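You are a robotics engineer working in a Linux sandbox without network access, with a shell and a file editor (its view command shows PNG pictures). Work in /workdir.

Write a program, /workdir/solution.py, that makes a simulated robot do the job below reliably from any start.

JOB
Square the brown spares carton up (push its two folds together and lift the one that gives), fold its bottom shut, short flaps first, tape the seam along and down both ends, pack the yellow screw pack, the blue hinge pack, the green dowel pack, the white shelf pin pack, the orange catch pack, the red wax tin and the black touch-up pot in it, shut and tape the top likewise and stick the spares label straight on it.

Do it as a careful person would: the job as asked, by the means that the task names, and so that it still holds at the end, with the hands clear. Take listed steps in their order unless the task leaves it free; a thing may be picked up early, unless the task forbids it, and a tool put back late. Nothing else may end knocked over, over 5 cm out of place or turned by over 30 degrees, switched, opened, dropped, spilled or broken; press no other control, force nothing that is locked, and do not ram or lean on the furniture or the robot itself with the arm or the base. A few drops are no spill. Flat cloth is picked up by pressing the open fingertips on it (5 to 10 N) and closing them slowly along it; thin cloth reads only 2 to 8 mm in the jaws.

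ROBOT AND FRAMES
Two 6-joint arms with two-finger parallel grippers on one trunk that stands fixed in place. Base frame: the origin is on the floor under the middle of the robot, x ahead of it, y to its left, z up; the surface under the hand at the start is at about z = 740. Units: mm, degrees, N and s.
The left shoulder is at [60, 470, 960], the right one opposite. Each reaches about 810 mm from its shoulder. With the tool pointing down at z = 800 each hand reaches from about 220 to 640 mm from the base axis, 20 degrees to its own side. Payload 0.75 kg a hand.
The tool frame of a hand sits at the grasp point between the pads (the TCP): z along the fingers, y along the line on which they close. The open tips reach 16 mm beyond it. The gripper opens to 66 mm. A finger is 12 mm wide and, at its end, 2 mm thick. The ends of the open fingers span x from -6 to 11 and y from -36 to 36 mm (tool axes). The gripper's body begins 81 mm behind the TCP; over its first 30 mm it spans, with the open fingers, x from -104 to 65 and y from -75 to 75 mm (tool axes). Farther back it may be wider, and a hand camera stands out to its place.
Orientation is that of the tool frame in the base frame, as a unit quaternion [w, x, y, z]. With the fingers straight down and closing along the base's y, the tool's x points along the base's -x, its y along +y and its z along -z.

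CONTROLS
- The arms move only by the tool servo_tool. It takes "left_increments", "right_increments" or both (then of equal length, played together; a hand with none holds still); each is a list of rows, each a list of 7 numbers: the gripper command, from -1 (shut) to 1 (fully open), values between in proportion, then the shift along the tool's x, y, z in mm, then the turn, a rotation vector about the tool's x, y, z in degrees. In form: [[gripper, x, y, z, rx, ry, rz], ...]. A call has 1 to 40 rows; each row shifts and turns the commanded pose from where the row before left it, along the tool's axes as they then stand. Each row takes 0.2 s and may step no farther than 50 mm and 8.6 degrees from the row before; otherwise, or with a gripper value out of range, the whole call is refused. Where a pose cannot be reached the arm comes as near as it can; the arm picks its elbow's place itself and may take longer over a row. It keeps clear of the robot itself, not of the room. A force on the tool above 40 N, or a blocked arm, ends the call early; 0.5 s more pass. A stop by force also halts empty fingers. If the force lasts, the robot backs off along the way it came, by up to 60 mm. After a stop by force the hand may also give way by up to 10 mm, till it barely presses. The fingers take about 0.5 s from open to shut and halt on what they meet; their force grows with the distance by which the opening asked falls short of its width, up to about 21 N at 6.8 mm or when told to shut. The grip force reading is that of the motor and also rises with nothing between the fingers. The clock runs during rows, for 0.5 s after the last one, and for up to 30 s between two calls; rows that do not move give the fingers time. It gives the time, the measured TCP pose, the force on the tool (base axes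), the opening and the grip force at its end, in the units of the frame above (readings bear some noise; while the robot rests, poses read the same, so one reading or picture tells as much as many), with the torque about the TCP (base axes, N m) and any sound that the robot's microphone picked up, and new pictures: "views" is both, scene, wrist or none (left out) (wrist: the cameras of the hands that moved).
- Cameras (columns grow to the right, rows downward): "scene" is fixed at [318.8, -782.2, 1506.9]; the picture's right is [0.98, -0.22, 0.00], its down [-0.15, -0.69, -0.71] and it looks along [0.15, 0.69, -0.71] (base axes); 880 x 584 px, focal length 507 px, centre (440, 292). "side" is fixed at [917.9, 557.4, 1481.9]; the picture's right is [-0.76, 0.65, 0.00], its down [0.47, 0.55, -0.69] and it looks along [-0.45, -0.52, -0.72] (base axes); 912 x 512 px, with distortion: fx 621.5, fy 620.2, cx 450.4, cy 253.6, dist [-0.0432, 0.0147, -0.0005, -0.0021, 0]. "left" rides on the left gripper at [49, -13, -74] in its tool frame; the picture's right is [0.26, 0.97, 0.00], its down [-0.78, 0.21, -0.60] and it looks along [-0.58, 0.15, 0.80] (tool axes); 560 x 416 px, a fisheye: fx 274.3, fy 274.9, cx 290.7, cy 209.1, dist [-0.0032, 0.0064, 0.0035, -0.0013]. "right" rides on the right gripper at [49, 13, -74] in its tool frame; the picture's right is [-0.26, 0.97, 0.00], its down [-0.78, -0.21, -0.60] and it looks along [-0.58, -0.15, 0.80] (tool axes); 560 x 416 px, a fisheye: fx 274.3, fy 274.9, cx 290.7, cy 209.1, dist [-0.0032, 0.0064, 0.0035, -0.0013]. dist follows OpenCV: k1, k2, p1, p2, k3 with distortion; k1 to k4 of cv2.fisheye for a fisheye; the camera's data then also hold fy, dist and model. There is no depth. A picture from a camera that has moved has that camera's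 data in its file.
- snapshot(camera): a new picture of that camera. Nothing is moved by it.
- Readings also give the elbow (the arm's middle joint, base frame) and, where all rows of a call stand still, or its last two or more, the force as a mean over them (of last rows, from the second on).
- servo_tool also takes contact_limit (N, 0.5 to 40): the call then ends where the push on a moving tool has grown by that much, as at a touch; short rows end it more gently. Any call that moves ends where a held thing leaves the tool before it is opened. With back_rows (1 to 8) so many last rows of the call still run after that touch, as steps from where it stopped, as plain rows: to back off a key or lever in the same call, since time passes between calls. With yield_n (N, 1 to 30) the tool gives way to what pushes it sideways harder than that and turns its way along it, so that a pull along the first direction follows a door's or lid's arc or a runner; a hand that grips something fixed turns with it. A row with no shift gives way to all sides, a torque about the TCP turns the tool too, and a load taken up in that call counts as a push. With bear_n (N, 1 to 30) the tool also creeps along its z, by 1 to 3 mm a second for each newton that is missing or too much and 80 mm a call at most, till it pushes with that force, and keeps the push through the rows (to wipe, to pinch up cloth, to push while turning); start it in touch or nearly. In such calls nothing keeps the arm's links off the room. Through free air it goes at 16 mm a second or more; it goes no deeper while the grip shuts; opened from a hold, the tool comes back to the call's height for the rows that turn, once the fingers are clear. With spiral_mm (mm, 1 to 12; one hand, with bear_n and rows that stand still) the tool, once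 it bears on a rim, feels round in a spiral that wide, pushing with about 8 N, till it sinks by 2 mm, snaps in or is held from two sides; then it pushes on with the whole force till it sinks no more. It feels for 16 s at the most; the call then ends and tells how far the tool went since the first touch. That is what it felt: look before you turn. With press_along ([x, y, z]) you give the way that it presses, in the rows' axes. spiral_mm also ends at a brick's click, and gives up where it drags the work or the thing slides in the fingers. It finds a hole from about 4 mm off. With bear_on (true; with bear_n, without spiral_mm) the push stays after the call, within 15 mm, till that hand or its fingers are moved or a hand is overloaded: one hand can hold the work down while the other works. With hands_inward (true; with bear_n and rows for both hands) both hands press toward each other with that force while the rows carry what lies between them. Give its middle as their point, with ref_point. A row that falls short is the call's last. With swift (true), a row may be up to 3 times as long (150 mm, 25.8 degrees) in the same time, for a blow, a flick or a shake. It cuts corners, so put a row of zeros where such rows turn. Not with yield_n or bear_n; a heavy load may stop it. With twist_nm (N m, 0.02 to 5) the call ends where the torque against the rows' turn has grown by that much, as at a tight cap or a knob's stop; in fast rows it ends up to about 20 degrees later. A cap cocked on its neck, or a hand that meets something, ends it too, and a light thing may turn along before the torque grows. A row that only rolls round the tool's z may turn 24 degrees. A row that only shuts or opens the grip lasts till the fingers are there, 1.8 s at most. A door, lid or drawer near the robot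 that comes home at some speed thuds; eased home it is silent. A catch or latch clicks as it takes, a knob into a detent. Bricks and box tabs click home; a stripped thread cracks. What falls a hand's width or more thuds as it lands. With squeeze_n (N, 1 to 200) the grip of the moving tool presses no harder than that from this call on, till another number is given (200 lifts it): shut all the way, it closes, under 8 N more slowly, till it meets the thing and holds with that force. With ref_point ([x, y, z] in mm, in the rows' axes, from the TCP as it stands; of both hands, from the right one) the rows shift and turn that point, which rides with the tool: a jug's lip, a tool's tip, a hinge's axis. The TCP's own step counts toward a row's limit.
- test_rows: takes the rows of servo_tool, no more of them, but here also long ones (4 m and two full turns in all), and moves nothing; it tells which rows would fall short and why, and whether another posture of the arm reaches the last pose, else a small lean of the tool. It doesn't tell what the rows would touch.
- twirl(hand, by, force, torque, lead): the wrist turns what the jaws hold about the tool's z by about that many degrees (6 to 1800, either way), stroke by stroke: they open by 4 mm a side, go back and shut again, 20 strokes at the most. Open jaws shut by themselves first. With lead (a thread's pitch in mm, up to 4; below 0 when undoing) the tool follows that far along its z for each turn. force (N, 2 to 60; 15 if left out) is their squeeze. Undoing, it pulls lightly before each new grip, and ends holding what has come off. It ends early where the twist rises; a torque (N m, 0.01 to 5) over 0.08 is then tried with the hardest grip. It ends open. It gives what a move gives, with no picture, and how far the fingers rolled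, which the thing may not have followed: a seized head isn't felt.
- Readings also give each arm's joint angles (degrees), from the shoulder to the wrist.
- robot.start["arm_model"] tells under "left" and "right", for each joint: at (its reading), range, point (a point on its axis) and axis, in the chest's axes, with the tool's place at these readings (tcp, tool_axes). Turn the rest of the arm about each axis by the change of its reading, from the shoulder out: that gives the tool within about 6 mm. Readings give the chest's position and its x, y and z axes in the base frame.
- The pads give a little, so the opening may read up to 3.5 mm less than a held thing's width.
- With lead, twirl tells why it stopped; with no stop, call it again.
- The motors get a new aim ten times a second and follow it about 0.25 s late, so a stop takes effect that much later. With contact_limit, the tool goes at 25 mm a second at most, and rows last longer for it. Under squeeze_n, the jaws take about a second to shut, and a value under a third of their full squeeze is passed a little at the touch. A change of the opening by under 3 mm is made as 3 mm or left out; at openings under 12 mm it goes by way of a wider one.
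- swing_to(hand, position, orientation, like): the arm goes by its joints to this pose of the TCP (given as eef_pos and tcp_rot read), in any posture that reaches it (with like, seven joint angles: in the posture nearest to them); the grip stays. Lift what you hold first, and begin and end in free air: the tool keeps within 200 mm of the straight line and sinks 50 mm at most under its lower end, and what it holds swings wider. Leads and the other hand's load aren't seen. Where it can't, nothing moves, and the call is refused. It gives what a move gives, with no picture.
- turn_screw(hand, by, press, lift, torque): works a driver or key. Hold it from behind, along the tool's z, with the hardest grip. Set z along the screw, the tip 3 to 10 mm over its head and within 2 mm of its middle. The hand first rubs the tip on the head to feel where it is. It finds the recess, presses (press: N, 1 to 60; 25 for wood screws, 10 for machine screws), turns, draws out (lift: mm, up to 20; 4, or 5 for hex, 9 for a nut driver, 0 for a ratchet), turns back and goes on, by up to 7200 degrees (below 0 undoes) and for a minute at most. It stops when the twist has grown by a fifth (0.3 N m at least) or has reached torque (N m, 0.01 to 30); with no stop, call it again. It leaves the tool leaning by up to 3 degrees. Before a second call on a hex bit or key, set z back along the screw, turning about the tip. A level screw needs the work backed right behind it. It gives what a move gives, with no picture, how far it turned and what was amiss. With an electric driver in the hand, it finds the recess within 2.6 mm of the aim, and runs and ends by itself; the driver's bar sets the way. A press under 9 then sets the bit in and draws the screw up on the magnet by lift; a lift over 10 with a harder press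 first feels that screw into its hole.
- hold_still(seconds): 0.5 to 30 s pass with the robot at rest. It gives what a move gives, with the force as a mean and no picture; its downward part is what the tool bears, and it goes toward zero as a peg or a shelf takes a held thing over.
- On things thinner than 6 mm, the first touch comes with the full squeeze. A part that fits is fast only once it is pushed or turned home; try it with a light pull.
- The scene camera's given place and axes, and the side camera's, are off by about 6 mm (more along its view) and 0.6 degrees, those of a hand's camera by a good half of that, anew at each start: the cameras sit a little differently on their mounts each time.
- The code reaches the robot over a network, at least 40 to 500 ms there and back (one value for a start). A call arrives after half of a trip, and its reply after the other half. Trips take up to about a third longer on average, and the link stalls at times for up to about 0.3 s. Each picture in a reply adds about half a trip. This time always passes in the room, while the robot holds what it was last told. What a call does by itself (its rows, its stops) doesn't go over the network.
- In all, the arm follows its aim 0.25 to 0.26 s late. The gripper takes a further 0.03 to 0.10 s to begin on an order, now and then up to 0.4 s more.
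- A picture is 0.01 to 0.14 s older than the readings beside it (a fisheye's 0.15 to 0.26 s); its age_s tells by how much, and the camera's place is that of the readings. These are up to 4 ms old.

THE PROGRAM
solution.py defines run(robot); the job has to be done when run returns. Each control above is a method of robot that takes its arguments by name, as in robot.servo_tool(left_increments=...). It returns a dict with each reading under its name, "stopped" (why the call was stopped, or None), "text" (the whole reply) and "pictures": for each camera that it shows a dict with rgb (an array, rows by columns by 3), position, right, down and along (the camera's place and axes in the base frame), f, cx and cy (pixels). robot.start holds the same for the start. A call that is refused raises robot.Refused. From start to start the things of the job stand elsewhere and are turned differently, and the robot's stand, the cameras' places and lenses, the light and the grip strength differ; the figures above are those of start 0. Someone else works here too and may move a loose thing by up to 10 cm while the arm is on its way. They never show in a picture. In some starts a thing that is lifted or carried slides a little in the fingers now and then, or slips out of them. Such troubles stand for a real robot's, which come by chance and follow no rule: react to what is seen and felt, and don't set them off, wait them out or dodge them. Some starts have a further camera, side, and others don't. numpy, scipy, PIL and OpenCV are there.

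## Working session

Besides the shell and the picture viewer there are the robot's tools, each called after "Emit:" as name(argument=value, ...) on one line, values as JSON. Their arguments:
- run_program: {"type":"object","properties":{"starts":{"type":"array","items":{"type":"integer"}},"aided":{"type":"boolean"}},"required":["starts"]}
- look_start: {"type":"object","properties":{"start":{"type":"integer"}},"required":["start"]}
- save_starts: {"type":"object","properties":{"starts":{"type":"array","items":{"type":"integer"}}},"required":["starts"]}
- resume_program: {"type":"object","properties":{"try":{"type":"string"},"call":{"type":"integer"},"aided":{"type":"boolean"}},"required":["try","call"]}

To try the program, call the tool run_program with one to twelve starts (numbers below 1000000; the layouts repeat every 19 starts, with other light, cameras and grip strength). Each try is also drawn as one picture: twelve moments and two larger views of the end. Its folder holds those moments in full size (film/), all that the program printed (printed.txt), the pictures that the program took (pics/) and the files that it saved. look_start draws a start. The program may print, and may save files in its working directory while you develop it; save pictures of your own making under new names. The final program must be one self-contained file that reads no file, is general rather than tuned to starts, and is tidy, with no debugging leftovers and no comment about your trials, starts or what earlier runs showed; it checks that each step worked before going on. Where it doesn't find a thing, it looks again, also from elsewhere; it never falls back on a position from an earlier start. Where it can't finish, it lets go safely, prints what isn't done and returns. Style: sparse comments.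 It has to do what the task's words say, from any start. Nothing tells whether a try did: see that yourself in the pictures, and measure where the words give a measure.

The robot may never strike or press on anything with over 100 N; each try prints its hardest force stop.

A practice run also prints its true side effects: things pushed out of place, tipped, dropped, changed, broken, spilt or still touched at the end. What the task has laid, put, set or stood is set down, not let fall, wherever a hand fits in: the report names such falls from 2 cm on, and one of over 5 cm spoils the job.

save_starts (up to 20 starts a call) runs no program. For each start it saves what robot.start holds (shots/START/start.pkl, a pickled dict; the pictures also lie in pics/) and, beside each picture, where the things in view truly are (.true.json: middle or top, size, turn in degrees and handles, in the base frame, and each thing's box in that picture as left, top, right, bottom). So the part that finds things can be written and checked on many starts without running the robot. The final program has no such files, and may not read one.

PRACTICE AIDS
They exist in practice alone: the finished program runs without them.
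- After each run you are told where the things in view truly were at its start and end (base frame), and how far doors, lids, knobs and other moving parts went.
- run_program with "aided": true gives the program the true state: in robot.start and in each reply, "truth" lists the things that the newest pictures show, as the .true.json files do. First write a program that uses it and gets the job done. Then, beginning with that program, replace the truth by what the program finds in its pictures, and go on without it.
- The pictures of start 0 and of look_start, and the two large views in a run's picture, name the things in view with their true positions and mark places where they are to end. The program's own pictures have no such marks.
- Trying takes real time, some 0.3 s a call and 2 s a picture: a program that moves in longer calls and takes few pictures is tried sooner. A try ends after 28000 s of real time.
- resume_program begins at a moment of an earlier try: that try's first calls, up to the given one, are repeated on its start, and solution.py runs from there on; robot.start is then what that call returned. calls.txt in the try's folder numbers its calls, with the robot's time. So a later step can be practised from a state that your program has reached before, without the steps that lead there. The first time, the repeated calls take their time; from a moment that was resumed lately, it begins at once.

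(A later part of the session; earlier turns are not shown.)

Emit:
run_program(starts=[0,1,2,3,4,5,6,7,8,9,10,11], aided=true)

```text
start 0: the program ran to its end; ended at 1800 s after 646 calls; force stops 0; side effects: none; picture: runs/065_start0/film.png
truly, at the start (base frame, mm): brown spares carton middle [405.0, 20.0, 742.0], turned -95.0 degrees; yellow screw pack middle [386.0, 237.0, 766.0], turned -67.0 degrees; brown spares carton inside top [361.0, 23.0, 828.0], turned -95.0 degrees; blue hinge pack middle [354.0, 331.0, 762.0], turned -74.0 degrees; green dowel pack middle [462.0, 262.0, 769.0], turned -76.0 degrees; white shelf pin pack middle [430.0, 357.0, 764.0], turned -65.0 degrees; orange catch pack middle [538.0, 287.0, 763.0], turned -69.0 degrees; red wax tin middle [511.0, 384.0, 761.0], turned -71.0 degrees; black touch-up pot middle [612.0, 317.0, 769.0], turned -71.0 degrees; spares label middle [436.0, -502.0, 824.0], turned -90.0 degrees; brown spares carton back bottom flap middle [297.0, -141.0, 752.0], turned to 0.0 degrees (shut 90.0, open 0.0); brown spares carton back wall middle [390.0, -150.0, 752.0], turned to 178.0 degrees (shut 90.0, open 0.0); brown spares carton front bottom flap middle [312.0, 28.0, 742.0], turned to 0.0 degrees (shut 90.0, open 0.0); brown spares carton right bottom flap middle [297.0, -177.0, 745.0], turned to -0.0 degrees (shut 90.0, open 0.0); brown spares carton left bottom flap middle [319.0, 62.0, 749.0], turned to 0.0 degrees (shut 90.0, open 0.0); brown spares carton right wall middle [387.0, -185.0, 745.0], turned to 2.0 degrees (shut 90.0, open 0.0)
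truly, at the end (base frame, mm): brown spares carton middle [372.0, -50.0, 792.0], turned -21.0 degrees; spares label middle [353.0, -93.0, 845.0], turned -111.0 degrees; label feeder middle [462.0, -502.0, 786.0], turned -90.0 degrees; red carton tape gun middle [451.0, -364.0, 778.0], turned 1.0 degrees; brown spares carton back top flap middle [325.0, -172.0, 843.0], turned to 90.2 degrees (shut 90.0, open 0.0); tape gun board middle [440.0, -432.0, 744.0], turned -90.0 degrees; brown spares carton back wall middle [309.0, -212.0, 792.0], turned to 90.1 degrees (shut 90.0, open 0.0); spares board middle [484.0, 323.0, 744.0], turned -72.0 degrees; brown spares carton right top flap middle [414.0, -159.0, 839.0], turned to 90.0 degrees (shut 90.0, open 0.0); brown spares carton left top flap middle [267.0, -102.0, 839.0], turned to 90.0 degrees (shut 90.0, open 0.0); orange work shirt middle [423.0, 630.0, 751.0], its own corners (two of the hem, then the upper outer ends) [[580.0, 676.0, 748.0], [580.0, 584.0, 750.0], [478.0, 530.0, 750.0], [478.0, 731.0, 750.0]], the middle of its top edge [606.0, 630.0, 742.0], 29% lying open; brown spares carton right wall middle [454.0, -175.0, 792.0], turned to 89.9 degrees (shut 90.0, open 0.0); brown spares carton front top flap middle [356.0, -90.0, 843.0], turned to 90.3 degrees (shut 90.0, open 0.0); brown spares carton left wall middle [227.0, -87.0, 792.0], turned to 89.9 degrees (shut 90.0, open 0.0)
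truly, parts that move: brown spares carton back bottom flap turns from 90 (shut) to 0 (open) degrees: 0 at the start, -4.3 to 90.3 on the way, 90 at the end; brown spares carton back wall turns from 90 (shut) to 0 (open) degrees: 178 at the start, 45 to 178 on the way, 90.1 at the end; brown spares carton front bottom flap turns from 90 (shut) to 0 (open) degrees: 0 at the start, -2.4 to 90.3 on the way, 90 at the end; brown spares carton right bottom flap turns from 90 (shut) to 0 (open) degrees: -0 at the start, -0 to 140.4 on the way, 89.7 at the end; brown spares carton left bottom flap turns from 90 (shut) to 0 (open) degrees: 0 at the start, -1 to 140.8 on the way, 89.7 at the end; brown spares carton right wall turns from 90 (shut) to 0 (open) degrees: 2 at the start, 2 to 135 on the way, 89.9 at the end; brown spares carton left wall turns from 90 (shut) to 0 (open) degrees: 2 at the start, 2 to 92.5 on the way, 89.9 at the end; brown spares carton left top flap turns from 90 (shut) to 0 (open) degrees: 0 at the start, -86.7 to 135.3 on the way, 90 at the end
finished t=1800

start 1: the simulator could not run this start; take another

start 2: the program ran to its end; ended at 1575 s after 650 calls; force stops 0; side effects: none; picture: runs/065_start2/film.png
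truly, at the start (base frame, mm): brown spares carton middle [382.0, 31.0, 742.0], turned -88.0 degrees; yellow screw pack middle [328.0, 252.0, 766.0], turned -93.0 degrees; brown spares carton inside top [337.0, 29.0, 828.0], turned -88.0 degrees; blue hinge pack middle [340.0, 351.0, 762.0], turned -100.0 degrees; green dowel pack middle [407.0, 243.0, 769.0], turned -102.0 degrees; white shelf pin pack middle [419.0, 342.0, 764.0], turned -91.0 degrees; orange catch pack middle [487.0, 233.0, 763.0], turned -95.0 degrees; red wax tin middle [503.0, 332.0, 761.0], turned -97.0 degrees; black touch-up pot middle [567.0, 229.0, 769.0], turned -97.0 degrees; spares label middle [453.0, -473.0, 824.0], turned -89.0 degrees; spares board middle [453.0, 288.0, 744.0], turned -97.0 degrees; brown spares carton back bottom flap middle [294.0, -142.0, 752.0], turned to 0.0 degrees (shut 90.0, open 0.0); brown spares carton front bottom flap middle [288.0, 27.0, 742.0], turned to 0.0 degrees (shut 90.0, open 0.0); brown spares carton left bottom flap middle [291.0, 63.0, 749.0], turned to 0.0 degrees (shut 90.0, open 0.0); brown spares carton back wall middle [388.0, -139.0, 752.0], turned to 178.0 degrees (shut 90.0, open 0.0); brown spares carton right bottom flap middle [299.0, -177.0, 745.0], turned to -0.0 degrees (shut 90.0, open 0.0)
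truly, at the end (base frame, mm): brown spares carton middle [391.0, -31.0, 792.0], turned -27.0 degrees; spares label middle [368.0, -76.0, 845.0], turned -118.0 degrees; label feeder middle [479.0, -472.0, 786.0], turned -88.0 degrees; red carton tape gun middle [456.0, -336.0, 778.0], turned 2.0 degrees; tape gun board middle [456.0, -403.0, 744.0], turned -89.0 degrees; spares board middle [453.0, 288.0, 744.0], turned -97.0 degrees; brown spares carton back top flap middle [332.0, -147.0, 843.0], turned to 90.1 degrees (shut 90.0, open 0.0); brown spares carton back wall middle [312.0, -186.0, 792.0], turned to 90.1 degrees (shut 90.0, open 0.0); brown spares carton right top flap middle [421.0, -145.0, 839.0], turned to 90.0 degrees (shut 90.0, open 0.0); orange work shirt middle [423.0, 630.0, 751.0], its own corners (two of the hem, then the upper outer ends) [[581.0, 675.0, 748.0], [581.0, 583.0, 750.0], [478.0, 530.0, 750.0], [478.0, 731.0, 750.0]], the middle of its top edge [606.0, 630.0, 742.0], 29% lying open; brown spares carton right wall middle [460.0, -165.0, 792.0], turned to 89.9 degrees (shut 90.0, open 0.0); brown spares carton left top flap middle [282.0, -73.0, 839.0], turned to 90.0 degrees (shut 90.0, open 0.0); brown spares carton front top flap middle [371.0, -70.0, 843.0], turned to 90.3 degrees (shut 90.0, open 0.0)
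truly, parts that move: brown spares carton back bottom flap turns from 90 (shut) to 0 (open) degrees: 0 at the start, -1.1 to 90.3 on the way, 90 at the end; brown spares carton front bottom flap turns from 90 (shut) to 0 (open) degrees: 0 at the start, -1.8 to 90.3 on the way, 90 at the end; brown spares carton left bottom flap turns from 90 (shut) to 0 (open) degrees: 0 at the start, -0.4 to 140.5 on the way, 89.7 at the end; brown spares carton back wall turns from 90 (shut) to 0 (open) degrees: 178 at the start, 45 to 178 on the way, 90.1 at the end; brown spares carton right bottom flap turns from 90 (shut) to 0 (open) degrees: -0 at the start, -0.6 to 140.4 on the way, 89.7 at the end; brown spares carton right wall turns from 90 (shut) to 0 (open) degrees: 2 at the start, 2 to 135 on the way, 89.9 at the end; brown spares carton left wall turns from 90 (shut) to 0 (open) degrees: 2 at the start, 2 to 91.9 on the way, 89.9 at the end; brown spares carton left top flap turns from 90 (shut) to 0 (open) degrees: 0 at the start, -86.9 to 135.3 on the way, 90 at the end
Trouble: the carton has moved.
  at (4, 'to_taping') t=368
finished t=1575

start 3: the program ran to its end; ended at 1922 s after 689 calls; force stops 0; side effects: none; picture: runs/065_start3/film.png
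truly, at the start (base frame, mm): brown spares carton middle [455.0, 18.0, 742.0], turned -92.0 degrees; yellow screw pack middle [612.0, 329.0, 766.0], turned 90.0 degrees; brown spares carton inside top [411.0, 20.0, 828.0], turned -92.0 degrees; blue hinge pack middle [606.0, 230.0, 762.0], turned 83.0 degrees; green dowel pack middle [532.0, 334.0, 769.0], turned 81.0 degrees; white shelf pin pack middle [526.0, 235.0, 764.0], turned 92.0 degrees; orange catch pack middle [452.0, 339.0, 763.0], turned 88.0 degrees; red wax tin middle [441.0, 240.0, 761.0], turned 86.0 degrees; black touch-up pot middle [372.0, 339.0, 769.0], turned 86.0 degrees; spares label middle [447.0, -498.0, 824.0], turned -84.0 degrees; brown spares carton back bottom flap middle [355.0, -148.0, 752.0], turned to 0.0 degrees (shut 90.0, open 0.0); brown spares carton front bottom flap middle [361.0, 21.0, 742.0], turned to 0.0 degrees (shut 90.0, open 0.0); brown spares carton right bottom flap middle [358.0, -184.0, 745.0], turned to -0.0 degrees (shut 90.0, open 0.0); brown spares carton back wall middle [449.0, -152.0, 752.0], turned to 178.0 degrees (shut 90.0, open 0.0); brown spares carton left bottom flap middle [367.0, 56.0, 749.0], turned to 0.0 degrees (shut 90.0, open 0.0); brown spares carton left wall middle [456.0, 53.0, 749.0], turned to 2.0 degrees (shut 90.0, open 0.0)
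truly, at the end (base frame, mm): brown spares carton middle [391.0, -52.0, 792.0], turned -27.0 degrees; spares label middle [259.0, -75.0, 843.0], turned -99.0 degrees; label feeder middle [474.0, -495.0, 786.0], turned -84.0 degrees; red carton tape gun middle [439.0, -360.0, 778.0], turned 6.0 degrees; tape gun board middle [446.0, -428.0, 744.0], turned -84.0 degrees; brown spares carton back top flap middle [332.0, -169.0, 843.0], turned to 90.1 degrees (shut 90.0, open 0.0); brown spares carton back wall middle [313.0, -207.0, 792.0], turned to 90.1 degrees (shut 90.0, open 0.0); brown spares carton right top flap middle [422.0, -165.0, 839.0], turned to 90.0 degrees (shut 90.0, open 0.0); spares board middle [489.0, 287.0, 744.0], turned 87.0 degrees; orange work shirt middle [423.0, 630.0, 751.0], its own corners (two of the hem, then the upper outer ends) [[580.0, 676.0, 748.0], [580.0, 584.0, 750.0], [478.0, 530.0, 750.0], [478.0, 731.0, 750.0]], the middle of its top edge [606.0, 630.0, 742.0], 29% lying open; brown spares carton right wall middle [461.0, -184.0, 792.0], turned to 89.9 degrees (shut 90.0, open 0.0); brown spares carton left top flap middle [282.0, -94.0, 839.0], turned to 90.0 degrees (shut 90.0, open 0.0); brown spares carton front top flap middle [371.0, -91.0, 843.0], turned to 90.2 degrees (shut 90.0, open 0.0)
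truly, parts that move: brown spares carton back bottom flap turns from 90 (shut) to 0 (open) degrees: 0 at the start, -1.3 to 90.3 on the way, 90 at the end; brown spares carton front bottom flap turns from 90 (shut) to 0 (open) degrees: 0 at the start, -0.5 to 90.3 on the way, 90 at the end; brown spares carton right bottom flap turns from 90 (shut) to 0 (open) degrees: -0 at the start, -0 to 140.3 on the way, 89.7 at the end; brown spares carton back wall turns from 90 (shut) to 0 (open) degrees: 178 at the start, 45 to 178 on the way, 90.1 at the end; brown spares carton left bottom flap turns from 90 (shut) to 0 (open) degrees: 0 at the start, -0.2 to 140.6 on the way, 89.7 at the end; brown spares carton left wall turns from 90 (shut) to 0 (open) degrees: 2 at the start, 2 to 93.4 on the way, 89.9 at the end; brown spares carton left top flap turns from 90 (shut) to 0 (open) degrees: 0 at the start, -87.7 to 135.3 on the way, 90 at the end; brown spares carton front top flap turns from 90 (shut) to 0 (open) degrees: 0 at the start, -93.8 to 90.3 on the way, 90.2 at the end
Trouble: the carton has moved.
  at (4, 'to_taping') t=417
Trouble: the label was missed.
  at (20, 'fetch_label') t=1740
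Trouble: the right hand cannot reach [ 313. -118. 1029.].
  at (20, 'fetch_label') t=1765
Trouble: the label was not found.
  at (20, 'fetch_label') t=1818
Not done: the label is 18 degrees askew.
finished t=1921

start 4: the simulator could not run this start; take another

start 5: the program ran to its end; ended at 2075 s after 802 calls; force stops 0; side effects: none; picture: runs/065_start5/film.png
truly, at the start (base frame, mm): brown spares carton middle [437.0, 70.0, 742.0], turned -101.0 degrees; yellow screw pack middle [362.0, 311.0, 766.0], turned -96.0 degrees; brown spares carton inside top [393.0, 79.0, 828.0], turned -101.0 degrees; blue hinge pack middle [379.0, 410.0, 762.0], turned -103.0 degrees; green dowel pack middle [441.0, 298.0, 769.0], turned -105.0 degrees; white shelf pin pack middle [458.0, 396.0, 764.0], turned -94.0 degrees; orange catch pack middle [520.0, 284.0, 763.0], turned -98.0 degrees; red wax tin middle [542.0, 382.0, 761.0], turned -100.0 degrees; black touch-up pot middle [600.0, 275.0, 769.0], turned -100.0 degrees; spares label middle [464.0, -508.0, 824.0], turned -86.0 degrees; brown spares carton back bottom flap middle [312.0, -78.0, 752.0], turned to 0.0 degrees (shut 90.0, open 0.0); brown spares carton front bottom flap middle [345.0, 89.0, 742.0], turned to 0.0 degrees (shut 90.0, open 0.0); brown spares carton left bottom flap middle [355.0, 122.0, 749.0], turned to 0.0 degrees (shut 90.0, open 0.0); brown spares carton back wall middle [404.0, -96.0, 752.0], turned to 178.0 degrees (shut 90.0, open 0.0); brown spares carton left wall middle [444.0, 105.0, 749.0], turned to 2.0 degrees (shut 90.0, open 0.0); brown spares carton back top flap middle [496.0, -114.0, 752.0], turned to 0.0 degrees (shut 90.0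, open 0.0)
truly, at the end (base frame, mm): brown spares carton middle [393.0, -53.0, 792.0], turned -28.0 degrees; spares label middle [280.0, -91.0, 845.0], turned -106.0 degrees; label feeder middle [490.0, -507.0, 786.0], turned -86.0 degrees; brown spares carton back top flap middle [332.0, -169.0, 843.0], turned to 90.1 degrees (shut 90.0, open 0.0); red carton tape gun middle [464.0, -369.0, 778.0], turned 5.0 degrees; brown spares carton back wall middle [312.0, -207.0, 792.0], turned to 90.1 degrees (shut 90.0, open 0.0); tape gun board middle [464.0, -438.0, 744.0], turned -86.0 degrees; spares board middle [489.0, 340.0, 744.0], turned -100.0 degrees; orange work shirt middle [423.0, 630.0, 751.0], its own corners (two of the hem, then the upper outer ends) [[580.0, 676.0, 748.0], [580.0, 584.0, 750.0], [478.0, 530.0, 750.0], [478.0, 731.0, 750.0]], the middle of its top edge [606.0, 630.0, 742.0], 29% lying open; brown spares carton left top flap middle [283.0, -93.0, 839.0], turned to 90.0 degrees (shut 90.0, open 0.0); brown spares carton front top flap middle [373.0, -92.0, 843.0], turned to 90.2 degrees (shut 90.0, open 0.0)
truly, parts that move: brown spares carton back bottom flap turns from 90 (shut) to 0 (open) degrees: 0 at the start, -1 to 90.3 on the way, 90 at the end; brown spares carton front bottom flap turns from 90 (shut) to 0 (open) degrees: 0 at the start, -0.2 to 90.3 on the way, 90 at the end; brown spares carton left bottom flap turns from 90 (shut) to 0 (open) degrees: 0 at the start, -0.1 to 140.5 on the way, 89.7 at the end; brown spares carton back wall turns from 90 (shut) to 0 (open) degrees: 178 at the start, 45 to 178 on the way, 90.1 at the end; brown spares carton left wall turns from 90 (shut) to 0 (open) degrees: 2 at the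 start, 2 to 93.5 on the way, 89.9 at the end; brown spares carton back top flap turns from 90 (shut) to 0 (open) degrees: 0 at the start, -92.8 to 90.3 on the way, 90.1 at the end; brown spares carton left top flap turns from 90 (shut) to 0 (open) degrees: 0 at the start, -86 to 135.3 on the way, 90 at the end; brown spares carton front top flap turns from 90 (shut) to 0 (open) degrees: 0 at the start, -93.8 to 90.3 on the way, 90.2 at the end
Trouble: the carton has moved.
  at (4, 'to_taping') t=408
Trouble: the carton has moved.
  at (6, 'turn_over') t=778
Trouble: the carton has moved.
  at (6, 'turn_over') t=833
Trouble: the carton has moved.
  at (6, 'turn_over') t=890
Trouble: the carton has moved.
  at (8, 'spread') t=1083
Trouble: the white shelf pin pack has moved.
  at (12, 'white ') t=1307
Trouble: the label was missed.
  at (20, 'fetch_label') t=1944
Trouble: the right hand cannot reach [ 313. -119. 1030.].
  at (20, 'fetch_label') t=1966
Not done: the label is 12 degrees askew.
finished t=2075

start 6: the program ran to its end; ended at 1663 s after 637 calls; force stops 0; side effects: sp label is still touched; picture: runs/065_start6/film.png
truly, at the start (base frame, mm): yellow screw pack middle [334.0, 265.0, 766.0], turned -88.0 degrees; brown spares carton inside top [403.0, 42.0, 828.0], turned -110.0 degrees; blue hinge pack middle [336.0, 365.0, 762.0], turned -95.0 degrees; green dowel pack middle [414.0, 263.0, 769.0], turned -97.0 degrees; white shelf pin pack middle [416.0, 363.0, 764.0], turned -86.0 degrees; orange catch pack middle [494.0, 261.0, 763.0], turned -90.0 degrees; red wax tin middle [501.0, 360.0, 761.0], turned -92.0 degrees; black touch-up pot middle [574.0, 263.0, 769.0], turned -92.0 degrees; spares label middle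 [465.0, -494.0, 824.0], turned -93.0 degrees; brown spares carton back bottom flap middle [299.0, -101.0, 752.0], turned to 0.0 degrees (shut 90.0, open 0.0); brown spares carton back wall middle [387.0, -133.0, 752.0], turned to 178.0 degrees (shut 90.0, open 0.0); brown spares carton front bottom flap middle [356.0, 59.0, 742.0], turned to 0.0 degrees (shut 90.0, open 0.0); brown spares carton left bottom flap middle [372.0, 90.0, 749.0], turned to 0.0 degrees (shut 90.0, open 0.0); brown spares carton right bottom flap middle [290.0, -136.0, 745.0], turned to -0.0 degrees (shut 90.0, open 0.0); brown spares carton left wall middle [457.0, 60.0, 749.0], turned to 2.0 degrees (shut 90.0, open 0.0); brown spares carton right wall middle [375.0, -166.0, 745.0], turned to 2.0 degrees (shut 90.0, open 0.0)
truly, at the end (base frame, mm): brown spares carton middle [400.0, -45.0, 792.0], turned -28.0 degrees; spares label middle [377.0, -489.0, 986.0], turned -94.0 degrees; label feeder middle [491.0, -495.0, 786.0], turned -93.0 degrees; tape gun board middle [474.0, -424.0, 744.0], turned -93.0 degrees; red carton tape gun middle [483.0, -354.0, 778.0], turned -3.0 degrees; spares board middle [455.0, 312.0, 744.0], turned -92.0 degrees; brown spares carton back wall middle [319.0, -199.0, 792.0], turned to 90.1 degrees (shut 90.0, open 0.0); brown spares carton back top flap middle [340.0, -161.0, 843.0], turned to 90.2 degrees (shut 90.0, open 0.0); brown spares carton right top flap middle [429.0, -159.0, 839.0], turned to 90.0 degrees (shut 90.0, open 0.0); orange work shirt middle [423.0, 630.0, 751.0], its own corners (two of the hem, then the upper outer ends) [[581.0, 675.0, 748.0], [581.0, 583.0, 750.0], [478.0, 530.0, 750.0], [478.0, 731.0, 750.0]], the middle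 of its top edge [606.0, 630.0, 742.0], 29% lying open; brown spares carton right wall middle [468.0, -179.0, 792.0], turned to 89.9 degrees (shut 90.0, open 0.0); brown spares carton left top flap middle [290.0, -86.0, 839.0], turned to 90.0 degrees (shut 90.0, open 0.0); brown spares carton front top flap middle [380.0, -84.0, 843.0], turned to 90.3 degrees (shut 90.0, open 0.0)
truly, parts that move: brown spares carton back bottom flap turns from 90 (shut) to 0 (open) degrees: 0 at the start, -0.6 to 90.3 on the way, 90 at the end; brown spares carton back wall turns from 90 (shut) to 0 (open) degrees: 178 at the start, 45 to 178 on the way, 90.1 at the end; brown spares carton front bottom flap turns from 90 (shut) to 0 (open) degrees: 0 at the start, -0.9 to 90.3 on the way, 90 at the end; brown spares carton left bottom flap turns from 90 (shut) to 0 (open) degrees: 0 at the start, -0.1 to 140.5 on the way, 89.7 at the end; brown spares carton right bottom flap turns from 90 (shut) to 0 (open) degrees: -0 at the start, -0 to 140.5 on the way, 89.7 at the end; brown spares carton left wall turns from 90 (shut) to 0 (open) degrees: 2 at the start, 2 to 93.5 on the way, 89.9 at the end; brown spares carton right wall turns from 90 (shut) to 0 (open) degrees: 2 at the start, 2 to 135 on the way, 89.9 at the end; brown spares carton right top flap turns from 90 (shut) to 0 (open) degrees: -0 at the start, -87.8 to 137.1 on the way, 90 at the end
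Trouble: the label was missed.
  at (20, 'fetch_label') t=1613
Trouble: the carton was not found.
  at (20, 'fetch_label') t=1626
Trouble: the carton was not found.
  at (20, 'fetch_label') t=1649
Trouble: the carton was not found.
  at (20, 'fetch_label') t=1656
GAVE UP 20 fetch_label

start 7: the simulator could not run this start; take another

start 8: the program ran to its end; ended at 939 s after 368 calls; force stops 0; side effects: none; picture: runs/065_start8/film.png
truly, at the start (base frame, mm): brown spares carton middle [423.0, 41.0, 742.0], turned -80.0 degrees; yellow screw pack middle [340.0, 250.0, 766.0], turned -86.0 degrees; brown spares carton inside top [379.0, 33.0, 828.0], turned -80.0 degrees; blue hinge pack middle [340.0, 350.0, 762.0], turned -93.0 degrees; green dowel pack middle [420.0, 250.0, 769.0], turned -95.0 degrees; white shelf pin pack middle [420.0, 350.0, 764.0], turned -84.0 degrees; orange catch pack middle [500.0, 250.0, 763.0], turned -88.0 degrees; red wax tin middle [505.0, 350.0, 761.0], turned -90.0 degrees; black touch-up pot middle [580.0, 255.0, 769.0], turned -90.0 degrees; spares label middle [470.0, -481.0, 824.0], turned -81.0 degrees; brown spares carton back bottom flap middle [360.0, -143.0, 752.0], turned to 0.0 degrees (shut 90.0, open 0.0); brown spares carton front bottom flap middle [330.0, 24.0, 742.0], turned to 0.0 degrees (shut 90.0, open 0.0); brown spares carton back wall middle [452.0, -127.0, 752.0], turned to 178.0 degrees (shut 90.0, open 0.0); brown spares carton right bottom flap middle [370.0, -177.0, 745.0], turned to -0.0 degrees (shut 90.0, open 0.0); brown spares carton left bottom flap middle [328.0, 59.0, 749.0], turned to 0.0 degrees (shut 90.0, open 0.0); brown spares carton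 right wall middle [459.0, -161.0, 745.0], turned to 2.0 degrees (shut 90.0, open 0.0)
truly, at the end (base frame, mm): brown spares carton middle [302.0, -3.0, 876.0], turned -89.0 degrees; yellow screw pack middle [340.0, 258.0, 766.0], turned -84.0 degrees; brown spares carton inside top [389.0, -2.0, 921.0], turned -89.0 degrees; blue hinge pack middle [340.0, 350.0, 762.0], turned -93.0 degrees; green dowel pack middle [419.0, 270.0, 769.0], turned -89.0 degrees; white shelf pin pack middle [420.0, 350.0, 764.0], turned -84.0 degrees; orange catch pack middle [502.0, 257.0, 763.0], turned -90.0 degrees; red wax tin middle [505.0, 350.0, 761.0], turned -90.0 degrees; black touch-up pot middle [580.0, 256.0, 769.0], turned -90.0 degrees; spares label middle [470.0, -481.0, 824.0], turned -81.0 degrees; brown spares carton left wall middle [388.0, 120.0, 876.0], turned to 89.5 degrees (shut 90.0, open 0.0); label feeder middle [496.0, -477.0, 786.0], turned -81.0 degrees; spares board middle [460.0, 300.0, 744.0], turned -90.0 degrees; brown spares carton left bottom flap middle [388.0, 76.0, 923.0], turned to 90.0 degrees (shut 90.0, open 0.0); red carton tape gun middle [462.0, -342.0, 778.0], turned 11.0 degrees; tape gun board middle [465.0, -411.0, 744.0], turned -81.0 degrees
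truly, parts that move: brown spares carton back bottom flap turns from 90 (shut) to 0 (open) degrees: 0 at the start, -1.8 to 90.3 on the way, 90.2 at the end; brown spares carton front bottom flap turns from 90 (shut) to 0 (open) degrees: 0 at the start, -5.2 to 90.3 on the way, 90.2 at the end; brown spares carton back wall turns from 90 (shut) to 0 (open) degrees: 178 at the start, 45 to 178 on the way, 90.5 at the end; brown spares carton right bottom flap turns from 90 (shut) to 0 (open) degrees: -0 at the start, -0.4 to 140.5 on the way, 90 at the end; brown spares carton left bottom flap turns from 90 (shut) to 0 (open) degrees: 0 at the start, -0.2 to 140.2 on the way, 90 at the end; brown spares carton right wall turns from 90 (shut) to 0 (open) degrees: 2 at the start, 2 to 135 on the way, 89.5 at the end; brown spares carton left wall turns from 90 (shut) to 0 (open) degrees: 2 at the start, 2 to 93.3 on the way, 89.5 at the end; brown spares carton left top flap turns from 90 (shut) to 0 (open) degrees: 0 at the start, 0 to 1 on the way, 0.9 at the end
Trouble: the carton has moved.
  at (6, 'turn_over') t=738
Trouble: the carton has moved.
  at (6, 'turn_over') t=792
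Trouble: the carton has moved.
  at (6, 'turn_over') t=846
Trouble: the carton has moved.
  at (6, 'turn_over') t=900
GAVE UP 6 turn_over

start 9: the program did not end by itself; ended at 143 s after 54 calls; force stops 0; side effects: none; picture: runs/065_start9/film.png
truly, at the start (base frame, mm): brown spares carton middle [413.0, 23.0, 742.0], turned -76.0 degrees; yellow screw pack middle [527.0, 333.0, 766.0], turned 85.0 degrees; brown spares carton inside top [369.0, 13.0, 828.0], turned -76.0 degrees; blue hinge pack middle [511.0, 234.0, 762.0], turned 78.0 degrees; green dowel pack middle [448.0, 346.0, 769.0], turned 76.0 degrees; white shelf pin pack middle [432.0, 247.0, 764.0], turned 87.0 degrees; orange catch pack middle [369.0, 359.0, 763.0], turned 83.0 degrees; red wax tin middle [348.0, 261.0, 761.0], turned 81.0 degrees; black touch-up pot middle [289.0, 366.0, 769.0], turned 81.0 degrees; spares label middle [417.0, -545.0, 824.0], turned -90.0 degrees; brown spares carton front bottom flap middle [322.0, 1.0, 742.0], turned to 0.0 degrees (shut 90.0, open 0.0); brown spares carton left bottom flap middle [317.0, 36.0, 749.0], turned to 0.0 degrees (shut 90.0, open 0.0); brown spares carton left wall middle [404.0, 57.0, 749.0], turned to 2.0 degrees (shut 90.0, open 0.0); brown spares carton back bottom flap middle [362.0, -164.0, 752.0], turned to 0.0 degrees (shut 90.0, open 0.0); brown spares carton back wall middle [454.0, -142.0, 752.0], turned to 178.0 degrees (shut 90.0, open 0.0); brown spares carton right bottom flap middle [375.0, -197.0, 745.0], turned to -0.0 degrees (shut 90.0, open 0.0)
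truly, at the end (base frame, mm): brown spares carton middle [413.0, 23.0, 742.0], turned -76.0 degrees; yellow screw pack middle [527.0, 333.0, 766.0], turned 85.0 degrees; brown spares carton inside top [369.0, 13.0, 828.0], turned -76.0 degrees; blue hinge pack middle [511.0, 234.0, 762.0], turned 78.0 degrees; green dowel pack middle [448.0, 346.0, 769.0], turned 76.0 degrees; white shelf pin pack middle [432.0, 247.0, 764.0], turned 87.0 degrees; orange catch pack middle [369.0, 359.0, 763.0], turned 83.0 degrees; red wax tin middle [348.0, 261.0, 761.0], turned 81.0 degrees; black touch-up pot middle [289.0, 366.0, 769.0], turned 81.0 degrees; spares label middle [417.0, -545.0, 824.0], turned -90.0 degrees; red carton tape gun middle [419.0, -406.0, 778.0], turned 2.0 degrees; spares board middle [400.0, 303.0, 744.0], turned 81.0 degrees; brown spares carton right wall middle [462.0, -176.0, 745.0], turned to 2.0 degrees (shut 90.0, open 0.0); brown spares carton right top flap middle [549.0, -154.0, 745.0], turned to -0.0 degrees (shut 90.0, open 0.0); brown spares carton back wall middle [454.0, -142.0, 752.0], turned to 178.0 degrees (shut 90.0, open 0.0); brown spares carton left wall middle [404.0, 57.0, 749.0], turned to 2.0 degrees (shut 90.0, open 0.0)
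truly, parts that move: brown spares carton front bottom flap turns from 90 (shut) to 0 (open) degrees: 0 at the start, 0 to 0 on the way, 0 at the end; brown spares carton left bottom flap turns from 90 (shut) to 0 (open) degrees: 0 at the start, 0 to 0 on the way, 0 at the end; brown spares carton left wall turns from 90 (shut) to 0 (open) degrees: 2 at the start, 2 to 2 on the way, 2 at the end; brown spares carton back bottom flap turns from 90 (shut) to 0 (open) degrees: 0 at the start, 0 to 0 on the way, 0 at the end; brown spares carton back wall turns from 90 (shut) to 0 (open) degrees: 178 at the start, 178 to 178 on the way, 178 at the end; brown spares carton right bottom flap turns from 90 (shut) to 0 (open) degrees: -0 at the start, -0 to -0 on the way, -0 at the end; brown spares carton left top flap turns from 90 (shut) to 0 (open) degrees: 0 at the start, 0 to 0 on the way, 0 at the end; brown spares carton front top flap turns from 90 (shut) to 0 (open) degrees: 0 at the start, 0 to 0 on the way, 0 at the end

start 10: the simulator could not run this start; take another

start 11: the simulator could not run this start; take another
```

```bash
cd /workdir && ls -la runs | grep 065 ; for s in 1 4 9 10; do echo == $s; ls runs/065_start$s 2>/dev/null | head -20; tail -5 runs/065_start$s/printed.txt 2>/dev/null; tail -3 runs/065_start$s/calls.txt 2>/dev/null; done; df -h /workdir | tail -1; free -m; du -sh runs
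```

```text
drwxr-xr-x  5 agent agent 4096 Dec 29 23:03 065_start0
drwxr-xr-x  4 agent agent 4096 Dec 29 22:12 065_start1
drwxr-xr-x  4 agent agent 4096 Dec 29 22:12 065_start10
drwxr-xr-x  4 agent agent 4096 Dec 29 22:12 065_start11
drwxr-xr-x  5 agent agent 4096 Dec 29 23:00 065_start2
drwxr-xr-x  5 agent agent 4096 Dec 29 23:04 065_start3
drwxr-xr-x  4 agent agent 4096 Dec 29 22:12 065_start4
drwxr-xr-x  5 agent agent 4096 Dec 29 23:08 065_start5
drwxr-xr-x  5 agent agent 4096 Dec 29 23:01 065_start6
drwxr-xr-x  4 agent agent 4096 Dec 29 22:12 065_start7
drwxr-xr-x  5 agent agent 4096 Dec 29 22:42 065_start8
drwxr-xr-x  5 agent agent 4096 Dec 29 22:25 065_start9
== 1
pics
printed.txt
solution.py
trace.txt
== 4
pics
printed.txt
solution.py
trace.txt
== 9
calls.txt
film
film.png
looks
notes.txt
pics
printed.txt
solution.py
trace.txt
52 141.8 s snapshot
53 142.4 s snapshot
54 142.9 s snapshot
== 10
pics
printed.txt
solution.py
trace.txt
/dev/vda        252G  6.6G   75G   9% /
               total        used        free      shared  buff/cache   available
Mem:            3984         411        2862          13         943        3573
Swap:              0           0           0
4.2G	runs
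```

```bash
cd /workdir && cat p1_arm.py
```

```text
from contextlib import suppress
from functools import partial

import cv2
import numpy as np
from scipy.linalg import block_diag
from scipy.ndimage import gaussian_filter1d, maximum_filter1d
from scipy.spatial.transform import Rotation

X, Y, Z = np.eye(3)
HANDS = ('left', 'right')
SIDE = {'left': -1, 'right': 1}
TABLE = 740.0


class Stuck(Exception):
    """A step could not be done."""


def check(condition, complaint):
    if not condition:
        raise Stuck(complaint)


def sn(a):
    return np.sin(np.radians(a))


def cs(a):
    return np.cos(np.radians(a))


def vec(*v):
    return np.array(v, float)


def norm(v):
    return float(np.linalg.norm(v))


def unit(v):
    return np.asarray(v, float) / norm(v)


def wrap(a, period=360):
    return (a + period / 2) % period - period / 2


def steps(a, b, size):
    return np.linspace(a, b, int(np.ceil(norm(np.subtract(b, a)) / size - 1e-3)) + 1)[1:]


def heading(v):
    return float(np.degrees(np.arctan2(v[1], v[0])))


def rot(axis, a):
    x, y, z = axis
    K = np.array([[0, -z, y], [z, 0, -x], [-y, x, 0]])
    return np.eye(3) + sn(a) * K + (1 - cs(a)) * K @ K


def spin(v):
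    return Rotation.from_rotvec(v, degrees=True).as_matrix()


def turn_between(A, B):
    return Rotation.from_matrix(A.T @ B).as_rotvec(degrees=True)


def frame(z, x=None, y=None):
    z = unit(z)
    x = np.cross(y, z) if x is None else x - z * (x @ z)
    return np.column_stack([unit(x), np.cross(z, unit(x)), z])


def tool(azimuth=0, lean=0, roll=0):
    """Fingers down, tipped by lean toward the azimuth."""
    return rot(Z, azimuth) @ rot(Y, 180 - lean) @ rot(Z, roll)


def tip_at(p, R, y=0):
    return p - R @ vec(0, y, 16)


# ---------------------------------------------------------------- arms

CHEST = vec(0, 0, 960)
SHOULDER = {'left': vec(60, 470, 960), 'right': vec(60, -470, 960)}
JOINT_SIGN = {'left': vec(-1, 1, 1, -1, 1, -1), 'right': np.ones(6)}
LOW, HIGH = vec(-175, -104, 19, -175, -105, -175), vec(175, 70, 178, 175, 126, 175)
UPPER, FORE, HAND, KINK = 305.86, 300.0, 199.7, 11.23
GIVE = vec(0.78, 0.27, 0.24, 0.9, 0.8, 1.5)  # degrees a joint yields per N m
DRAG = vec(0.2, 0.48, 0.42, 0.05, 0.05, 0.35)  # degrees it trails by friction
SAG = vec(0, 0.155, 0.24, 0.3, 0.3, 0)


def chain(h, q):
    A, upper, fore = rot(Z, q[0]), q[1] + KINK, q[1] + q[2]
    elbow = SHOULDER[h] + UPPER * A @ vec(sn(upper), 0, cs(upper))
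    B = A @ rot(Y, fore)
    wrist = elbow + FORE * B[:, 2]
    C = B @ rot(Z, q[3])
    D = C @ rot(Y, q[4])
    axes = np.array([Z, A[:, 1], A[:, 1], B[:, 2], C[:, 1], D[:, 2]])
    points = np.array([SHOULDER[h], SHOULDER[h], elbow, wrist, wrist, wrist])
    return wrist + HAND * D[:, 2], D @ rot(Z, q[5]), axes, points


def fk(h, q):
    return chain(h, q)[:2]


def ik(h, p, R, flipped=False):
    w = p - HAND * R[:, 2] - SHOULDER[h]
    c = (w @ w - UPPER ** 2 - FORE ** 2) / (2 * UPPER * FORE)
    e = np.arccos(np.clip(c, -1, 1))
    upper = np.arctan2(np.hypot(*w[:2]), w[2]) - np.arctan2(FORE * np.sin(e), UPPER + FORE * np.cos(e))
    M = (rot(Z, heading(w)) @ rot(Y, np.degrees(upper + e))).T @ R
    s = -1 if flipped else 1
    return vec(heading(w), np.degrees(upper) - KINK, np.degrees(e) + KINK,
               heading(s * M[:, 2]), s * np.degrees(np.arccos(np.clip(M[2, 2], -1, 1))), heading(s * vec(-M[2, 0], M[2, 1])))


def reach(h, p, q):
    """Brings the tool to p with the wrist joints as they are in q."""
    for _ in range(6):
        at, _, axes, points = chain(h, q)
        q[:3] += np.clip(np.degrees(np.linalg.solve(np.cross(axes[:3], at - points[:3]).T, p - at)), -15, 15)
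    return q


def stretch(h, p, R):
    return norm(p - HAND * R[:, 2] - SHOULDER[h])


def eased(h, p, R):
    """Leans the tool away from the shoulder as far as the reach requires."""
    for _ in range(50):
        if stretch(h, p, R) < 594:
            break
        R = rot(unit(np.cross(R[:, 2], p - SHOULDER[h])), 0.7) @ R
    return R


def margin(q):
    return min((q - LOW).min(), (HIGH - q).min())


def torques(h, q, wrench):
    p, _, axes, points = chain(h, q)
    return np.cross(axes, p - points) @ wrench[:3] / 1000 + axes @ wrench[3:]


def own_weight(h, q):
    hand = np.r_[-8 * Z, np.cross(fk(h, q)[1] @ vec(-0.015, 0, -0.11), -8 * Z)]
    fore = 1.05 * sn(q[1] + q[2])
    return torques(h, q, hand) + vec(0, 3.2 * sn(q[1] + KINK) + fore, fore, 0, 0, 0)


class Arm:
    """Joint readings plus offset are the true angles, and the stand is a little askew. Commands allow for give, friction and sag."""

    def __init__(self, h):
        self.h, self.offset, self.stand, self.grip = h, np.zeros(6), np.zeros(6), 1.0

    def pose(self, q):
        (p, R), S = fk(self.h, q + self.offset), spin(self.stand[3:])
        return S @ (p - CHEST) + CHEST + self.stand[:3], S @ R

    def own(self, p, R):
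        S = spin(self.stand[3:]).T
        return S @ (p - CHEST - self.stand[:3]) + CHEST, S @ R

    def read(self, reply):
        h = self.h
        R = Rotation.from_quat(np.roll(reply[h + '_tcp_rot'], -1)).as_matrix()
        self.q = ik(h, vec(*reply[h + '_eef_pos']), R, reply[h + '_joint angles'][5] < 0)
        self.p, self.R = self.pose(self.q)
        self.width = reply[h + '_width']

    def rebase(self, q):
        self.goal, self.loaded, self.sent = q.copy(), q.copy(), q.copy()
        self.load, self.way, self.trim = np.zeros((3, 6))

    @property
    def aim(self):
        return self.pose(self.goal)

    @property
    def miss(self):
        return self.p - self.aim[0]

    def row(self, q, load):
        loaded = q + GIVE * torques(self.h, q + self.offset, load)
        self.way = np.clip(self.way + (loaded - self.loaded) / 0.15, -1, 1)
        self.trim = self.trim * np.exp(-np.abs(q - self.goal).max() / 15)
        send = loaded + DRAG * self.way - SAG * own_weight(self.h, q) + self.trim
        (pa, Ra), (pb, Rb) = fk(self.h, self.sent), fk(self.h, send)
        self.goal, self.loaded, self.sent, self.load = q, loaded, send, load
        return np.r_[self.grip, Ra.T @ (pb - pa), turn_between(Ra, Rb)].tolist()

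    def plan(self, p=None, R=None, grip=None, force=None):
        """Returns the way to a waypoint as a function of 0..1, and its length in mm, degrees and N."""
        (p0, R0), way, f0 = self.own(*self.aim), [self.goal + self.offset], self.load
        p, R = self.own(self.aim[0] if p is None else p, self.aim[1] if R is None else R)
        R = eased(self.h, p, R)
        f = f0 if force is None else np.r_[force, np.zeros(6 - len(force))]
        self.grip = self.grip if grip is None else grip
        flipped = self.goal[4] < 0
        turn, change = turn_between(R0, R), ik(self.h, p, R, flipped) - way[0]
        wide = norm(turn) > 60 or np.abs(change[3:]).max() > 80
        marks = np.linspace(0, 1, 2 + int(max(norm(p - p0) / 20, np.abs(change).max() / 6)))
        for s in marks[1:]:
            at = p0 + (p - p0) * s
            q = reach(self.h, at, way[0] + change * s) if wide else ik(self.h, at, R0 @ spin(turn * s), flipped)
            check(margin(q) >= 0 and np.abs(q - way[-1]).max() <= 35, f'the {self.h} hand cannot reach {np.round(p)}')
            way.append(q)
        poses = [fk(self.h, q)[1] for q in way]
        swept = max(norm(turn_between(A, B)) for A, B in zip(poses, poses[1:])) / marks[1]
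        return (lambda s: (vec(*(np.interp(s, marks, j) for j in np.transpose(way))) - self.offset, f0 + (f - f0) * s),
                (norm(p - p0), swept, norm(f - f0)))


class Body:
    def __init__(self, robot):
        self.robot, self.heard = robot, []
        self.arm = {h: Arm(h) for h in HANDS}
        self.left, self.right = self.arm['left'], self.arm['right']
        self.mount = {name: np.zeros(6) for name in robot.start['pictures']}
        self.gain = {name: np.ones(3) for name in self.mount}
        self.take(robot.start)
        for arm in self.arm.values():
            arm.rebase(arm.q)

    def take(self, reply):
        self.reply = reply
        self.heard += (reply.get('heard') or '').split(', ')
        for arm in self.arm.values():
            arm.read(reply)
        return reply

    def swing(self, h, q):
        """Goes by the joints to these readings, which also makes the commanded pose known."""
        p, R = fk(h, q)
        self.take(self.robot.swing_to(hand=h, position=p.tolist(), like=np.insert(q * JOINT_SIGN[h], 2, 0).tolist(),
                                      orientation=np.roll(Rotation.from_matrix(R).as_quat(), 1).tolist()))
        self.arm[h].rebase(q)
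        check(not self.reply['stopped'], self.reply['stopped'])

    def flip(self, h, p, R, flipped):
        self.swing(h, ik(h, *self.arm[h].own(p, R), flipped) - self.arm[h].offset)

    def send(self, rows, **options):
        for i in range(0, len(next(iter(rows.values()))), 40):
            reply = self.take(self.robot.servo_tool(**{h + '_increments': r[i:i + 40] for h, r in rows.items()}, **options))
            if reply['stopped']:
                for h, arm in self.arm.items():
                    if h in rows or 'its limit' in reply['stopped']:
                        self.swing(h, arm.q)
                raise Stuck(reply['stopped'])

    def go(self, *ways, step=30, turn=6, hold=1, settle=0, tol=1.2, **options):
        """Each way maps hands to (position, orientation, grip, force exerted); what is left out stays."""
        rows = {h: [] for way in ways for h in way}
        saved = {h: dict(vars(self.arm[h])) for h in rows}
        try:
            for way in ways:
                plans = {h: self.arm[h].plan(*way.get(h, ())) for h in rows}
                n = int(np.ceil(max(1, *(max(d / step, a / turn, f / 3) for _, (d, a, f) in plans.values()))))
                for h, (at, _) in plans.items():
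                    rows[h] += [self.arm[h].row(*at((i + 1) / n)) for i in range(n)]
        except Stuck:
            for h in rows:
                vars(self.arm[h]).update(saved[h])
            raise
        self.send({h: r + self.still(h, hold) for h, r in rows.items()}, **options)
        for _ in range(settle):
            off = [self.arm[h] for h in rows if norm(self.arm[h].miss) > tol]
            if not off:
                break
            for arm in off:
                arm.trim = np.clip(arm.trim + arm.goal - arm.q, -2.5, 2.5)
            self.send({arm.h: [arm.row(arm.goal, arm.load)] + self.still(arm.h, 1) for arm in off})

    def convey(self, *ways, **options):
        """Carries a thing along the ways. After a stop it goes back along them, unless the thing has dropped from its only hand."""
        try:
            self.go(*ways, **options)
        except Stuck as why:
            if len(ways[0]) > 1 or 'left the tool' not in str(why):
                off = [sum(norm(p - self.arm[h].p) + norm(turn_between(R, self.arm[h].R)) for h, (p, R, *_) in way.items()) for way in ways]
                self.go(*ways[np.argmin(off)::-1], **options)
            raise

    def still(self, h, n):
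        return [[float(self.arm[h].grip), 0, 0, 0, 0, 0, 0]] * n

    def move(self, h, *waypoints, **options):
        self.go(*({h: w} for w in waypoints), **options)

    def jaws(self, hands, grip, **options):
        self.go({h: (None, None, grip) for h in hands}, hold=3, **options)

    def shifted(self, h, d):
        return self.arm[h].aim[0] + d,

    def wait(self, seconds):
        self.take(self.robot.hold_still(seconds=seconds))
```

```bash
cd /workdir && cat p2c_look.py
```

```text
# ---------------------------------------------------------------- looking

NO_FORCE = np.zeros(3)
# poses of the left hand for the calibration (position, azimuth, lean, roll); the right hand mirrors them
TOUR = ((320, 390, 1050, -50, 40, 20), (480, 480, 960, -110, 50, -100), (290, 500, 1080, -60, 40, -120), (280, 230, 940, 40, 10, 130),
        (510, 190, 940, 60, 30, 70), (380, -50, 970, -20, 55, 110), (550, -20, 920, -40, 40, -30), (490, 70, 930, -110, 30, 150),
        (340, -140, 970, -110, 55, -90), (260, 70, 1000, -80, 60, -110))
REST = {'left': (vec(330, 400, 1060), tool(-30, 10), 1, NO_FORCE), 'right': (vec(300, -440, 1060), tool(15, 10), 1, NO_FORCE)}


def shoot(bot, cameras):
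    bot.views = [View(bot, name, bot.robot.snapshot(camera=name)['pictures'][name]) for name in cameras]
    return bot.views


def withdraw(bot, posts=REST):
    """Raises the hands clear of the work and takes them to these waypoints."""
    bot.go({h: (np.r_[bot.arm[h].aim[0][:2], max(bot.arm[h].aim[0][2], min(posts[h][0][2], 1050))], None, None, NO_FORCE) for h in posts},
           posts, hold=2)


def let_go(bot):
    """Opens the jaws a little, backs the hands out of the work and takes them to rest."""
    arms = bot.arm.items()
    with suppress(Stuck):
        bot.go({h: (None, None, min(1, (arm.width + 12) / 33 - 1) if arm.width > 0.1 else -1, NO_FORCE) for h, arm in arms}, hold=4)
    for back, up in ((20, 5), (20, 10), (0, 50), (0, 50), (0, 50), (0, 50)):
        for h, arm in arms:
            if arm.p[2] < 1040:
                with suppress(Stuck):
                    bot.move(h, bot.shifted(h, up * Z - back * arm.R[:, 2]), step=12)
    for h in HANDS:
        bot.flip(h, *REST[h][:2], False)


def get_bearings(bot):
    for h, arm in bot.arm.items():
        bot.swing(h, arm.q)
    views = []
    for shift in (0, -20):
        withdraw(bot)
        views += shoot(bot, [name for name in bot.mount if name not in HANDS])
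        for h in HANDS:
            for x, y, z, azimuth, lean, roll in TOUR:
                s = -SIDE[h]
                bot.move(h, (vec(x, y * s, z - shift), tool(azimuth * s, lean + shift / 4, roll * s), 1), hold=3)
                views += shoot(bot, [h])
            withdraw(bot, {h: REST[h]})
        balance(bot, views)
        agreed = calibrate(bot, views)
        bot.fixed = [name for name in bot.mount if name not in HANDS and agreed[name] > 0.5]
        for arm in bot.arm.values():
            arm.p, arm.R = arm.pose(arm.q)
        if min(agreed[h] for h in HANDS) > 0.5:
            return views
    raise Stuck('the cameras could not be calibrated')


def lookout(target, azimuth, tilt, far):
    R = tool(azimuth + 180, tilt - 20)
    return target + far * rot(Z, azimuth) @ vec(sn(tilt), 0, cs(tilt)) - R @ vec(49, 0, -74), R, 1, NO_FORCE


def around(target, hands=HANDS):
    return [{h: lookout(target, 15 - (85 + turn) * SIDE[h], tilt, 460) for h in hands} for turn, tilt in ((0, 50), (30, 35))]


def above(h, target, far=330):
    return [{h: lookout(target, 180 + turn * SIDE[h], 25, far + more)} for turn, more in ((20, 0), (60, 70))]


def match(model, guess, spread, views, shift, turn, ranges=()):
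    def place(x, shift, turn):
        x, agree = search(model, x, views, shift, turn * (spread[2] > 0))
        return fit(model, x, spread[:3], views)[0], agree
    x, agree = place(guess, shift, turn)
    y = x
    for k, values in ranges:
        y = scan(model, y, views, k, values)
    if (y != x).any():
        x, agree = place(y, 24, 6)
    x, sharp = fit(model, x, spread, views)
    return x, agree, sharp


def find(bot, what, model, guess, spread, posts, cameras=(), ranges=()):
    """Looks for a thing near where it should be and farther off, then from elsewhere."""
    for post in posts:
        withdraw(bot, post)
        views = shoot(bot, {*post, *cameras})
        x, agree, sharp = max((match(model, guess, spread, views, shift, turn, ranges) for shift, turn in ((24, 6), (150, 40))),
                              key=lambda m: m[1] * m[2])
        DBG.update(agree=agree, sharp=sharp)
        if agree * sharp > 0.27:
            return x
    raise Stuck(f'the {what} was not found')


def confirm(bot, what, model, x, cameras):
    """A last look from close by, in case the thing was moved while the arm was on its way."""
    views = shoot(bot, cameras)
    (_, here), (y, there) = search(model, x, views, 4, 0), search(model, x, views, 110, 24)
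    DBG.update(here=here, there=there, off=norm(y[:2] - x[:2]))
    check(norm(y[:2] - x[:2]) < 14 or there < here + 0.08, f'the {what} has moved')


def approach(bot, C, *ways, **options):
    bot.go(*ways, **options)
    confirm(bot, 'carton', C.shape, C.x, (*HANDS, *bot.fixed))


def see_carton(bot, C, unsure='', hands=HANDS):
    """Finds the carton about where and how C has it. Its shear and its short or long flaps may be unsure."""
    if C.flat and not unsure:
        x = find(bot, 'flat carton', flat_shape, C.x, (10, 10, 5), around(C.at(84, 0, 20)), bot.fixed)
        return Carton(x, C.end, True)
    ranges = [(3, range(3, 120, 6))] * ('shear' in unsure)
    ranges += [(k, range(-70, 100, 9)) for name, pair in (('long', (6, 7)), ('short', (4, 5))) if name in unsure for k in pair]
    spread = (12, 12, 5, 1.5, 0, 0, 4, 4) if min(C.long) > 80 else (12, 12, 5, 5, 15, 15, 15, 15)
    x = find(bot, 'carton', lambda x: carton_shape(x, C.end, C.lying), C.x, spread,
             around(C.o + Z * (70 if C.lying else -30), hands), (*HANDS, *bot.fixed), ranges)
    return Carton(x, C.end, C.lying)


def taped(bot, C):
    """Tells, from the last look and one more, whether a band unlike the card runs along the seam and down both ends."""
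    views = bot.views
    withdraw(bot, around(C.o - 30 * Z)[1])
    views += shoot(bot, HANDS)
    solids = C.shape(np.r_[C.pose, [90] * 5]).solids
    for part in (np.arange(-160, -132, 5), np.arange(-115, 116, 10), np.arange(135, 163, 5)):
        P = np.array([[C.at(np.clip(a, -125, 125), b, min(3, 125 - abs(a))) for b in (-42, -11, 11, 42)] for a in part])
        contrast = np.full(len(P), -1.0)
        for v in views:
            tones = v.sample(v.tones, v.pixel(P)) * (0.5, 1, 1)
            step = np.linalg.norm(tones[:, 1:3] - tones[:, ::3], axis=-1).min(1)
            contrast = np.where(v.shows(P, solids).all(1), np.maximum(contrast, step), contrast)
        DBG.setdefault('tape', []).append(contrast)
        if (contrast > 0.12).sum() < 0.85 * (contrast >= 0).sum():
            return False
    return True


def see_label(bot, L):
    return Place(find(bot, 'label', label_shape, (*L.pose, L.o[2]), (6, 6, 8), above('right', L.o, 280)), L.o[2])


def see_gun(bot, G):
    return Place(find(bot, 'tape gun', lying_gun, G.pose, (8, 8, 5), above('right', G.at(90, 0, 0))), HANDLE)


def see_spare(bot, name, P, posts):
    x = find(bot, name, lambda x: spare_shape(x, name), (*P.pose, P.o[2]), (6, 6, 8 * ('pack' in name), 5), posts)
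    view, around = bot.views[0], spare_shape(x, name).spots['card table']
    return Place(x, TABLE if view.sample(view.colour('table'), view.pixel(around)).mean() > 0.6 else BOARD)


class Room:
    """How far each spot of the table lies from the things on it, the flat carton aside."""

    def __init__(self, views, C):
        P = plane(np.arange(170, 700, 3), np.arange(-400, 320, 3), TABLE)
        free = sum(v.sample(v.colour('table'), v.pixel(P)) * v.shows(P) for v in views) > 0.9
        ends = [np.argmax(column) for column in free.T]
        self.edge = 170 + 3 * np.percentile(ends, 25)
        free |= (np.abs((P - C.at(84, 0, 0)) @ C.R) < (211, 144, 1)).all(-1) | (P[..., 0] < self.edge + 15)
        self.gap = 3 * cv2.distanceTransform(cv2.medianBlur(free.astype(np.uint8), 5), cv2.DIST_L2, 5)

    def about(self, pose, a, b):
        """The least gap round a rectangle."""
        P = plane(np.linspace(*a, 30), np.linspace(*b, 30), 0) @ rot(Z, pose[2]).T + pose
        return self.gap[((P[..., 0] - 168.5) // 3).astype(int).clip(0), ((P[..., 1] + 401.5) // 3).astype(int)].min()


def locate_spares(bot, names):
    """Tells roughly where these spares stand on the robot's left."""
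    views = []
    for post in above('left', vec(440, 320, BOARD), 400):
        withdraw(bot, post)
        views += shoot(bot, ['left'])
    return {name: Place(search(lambda x: spare_shape(x, name), (440, 320, -90, BOARD), views, 280, 90 * ('pack' in name))[0], BOARD)
            for name in names}
```

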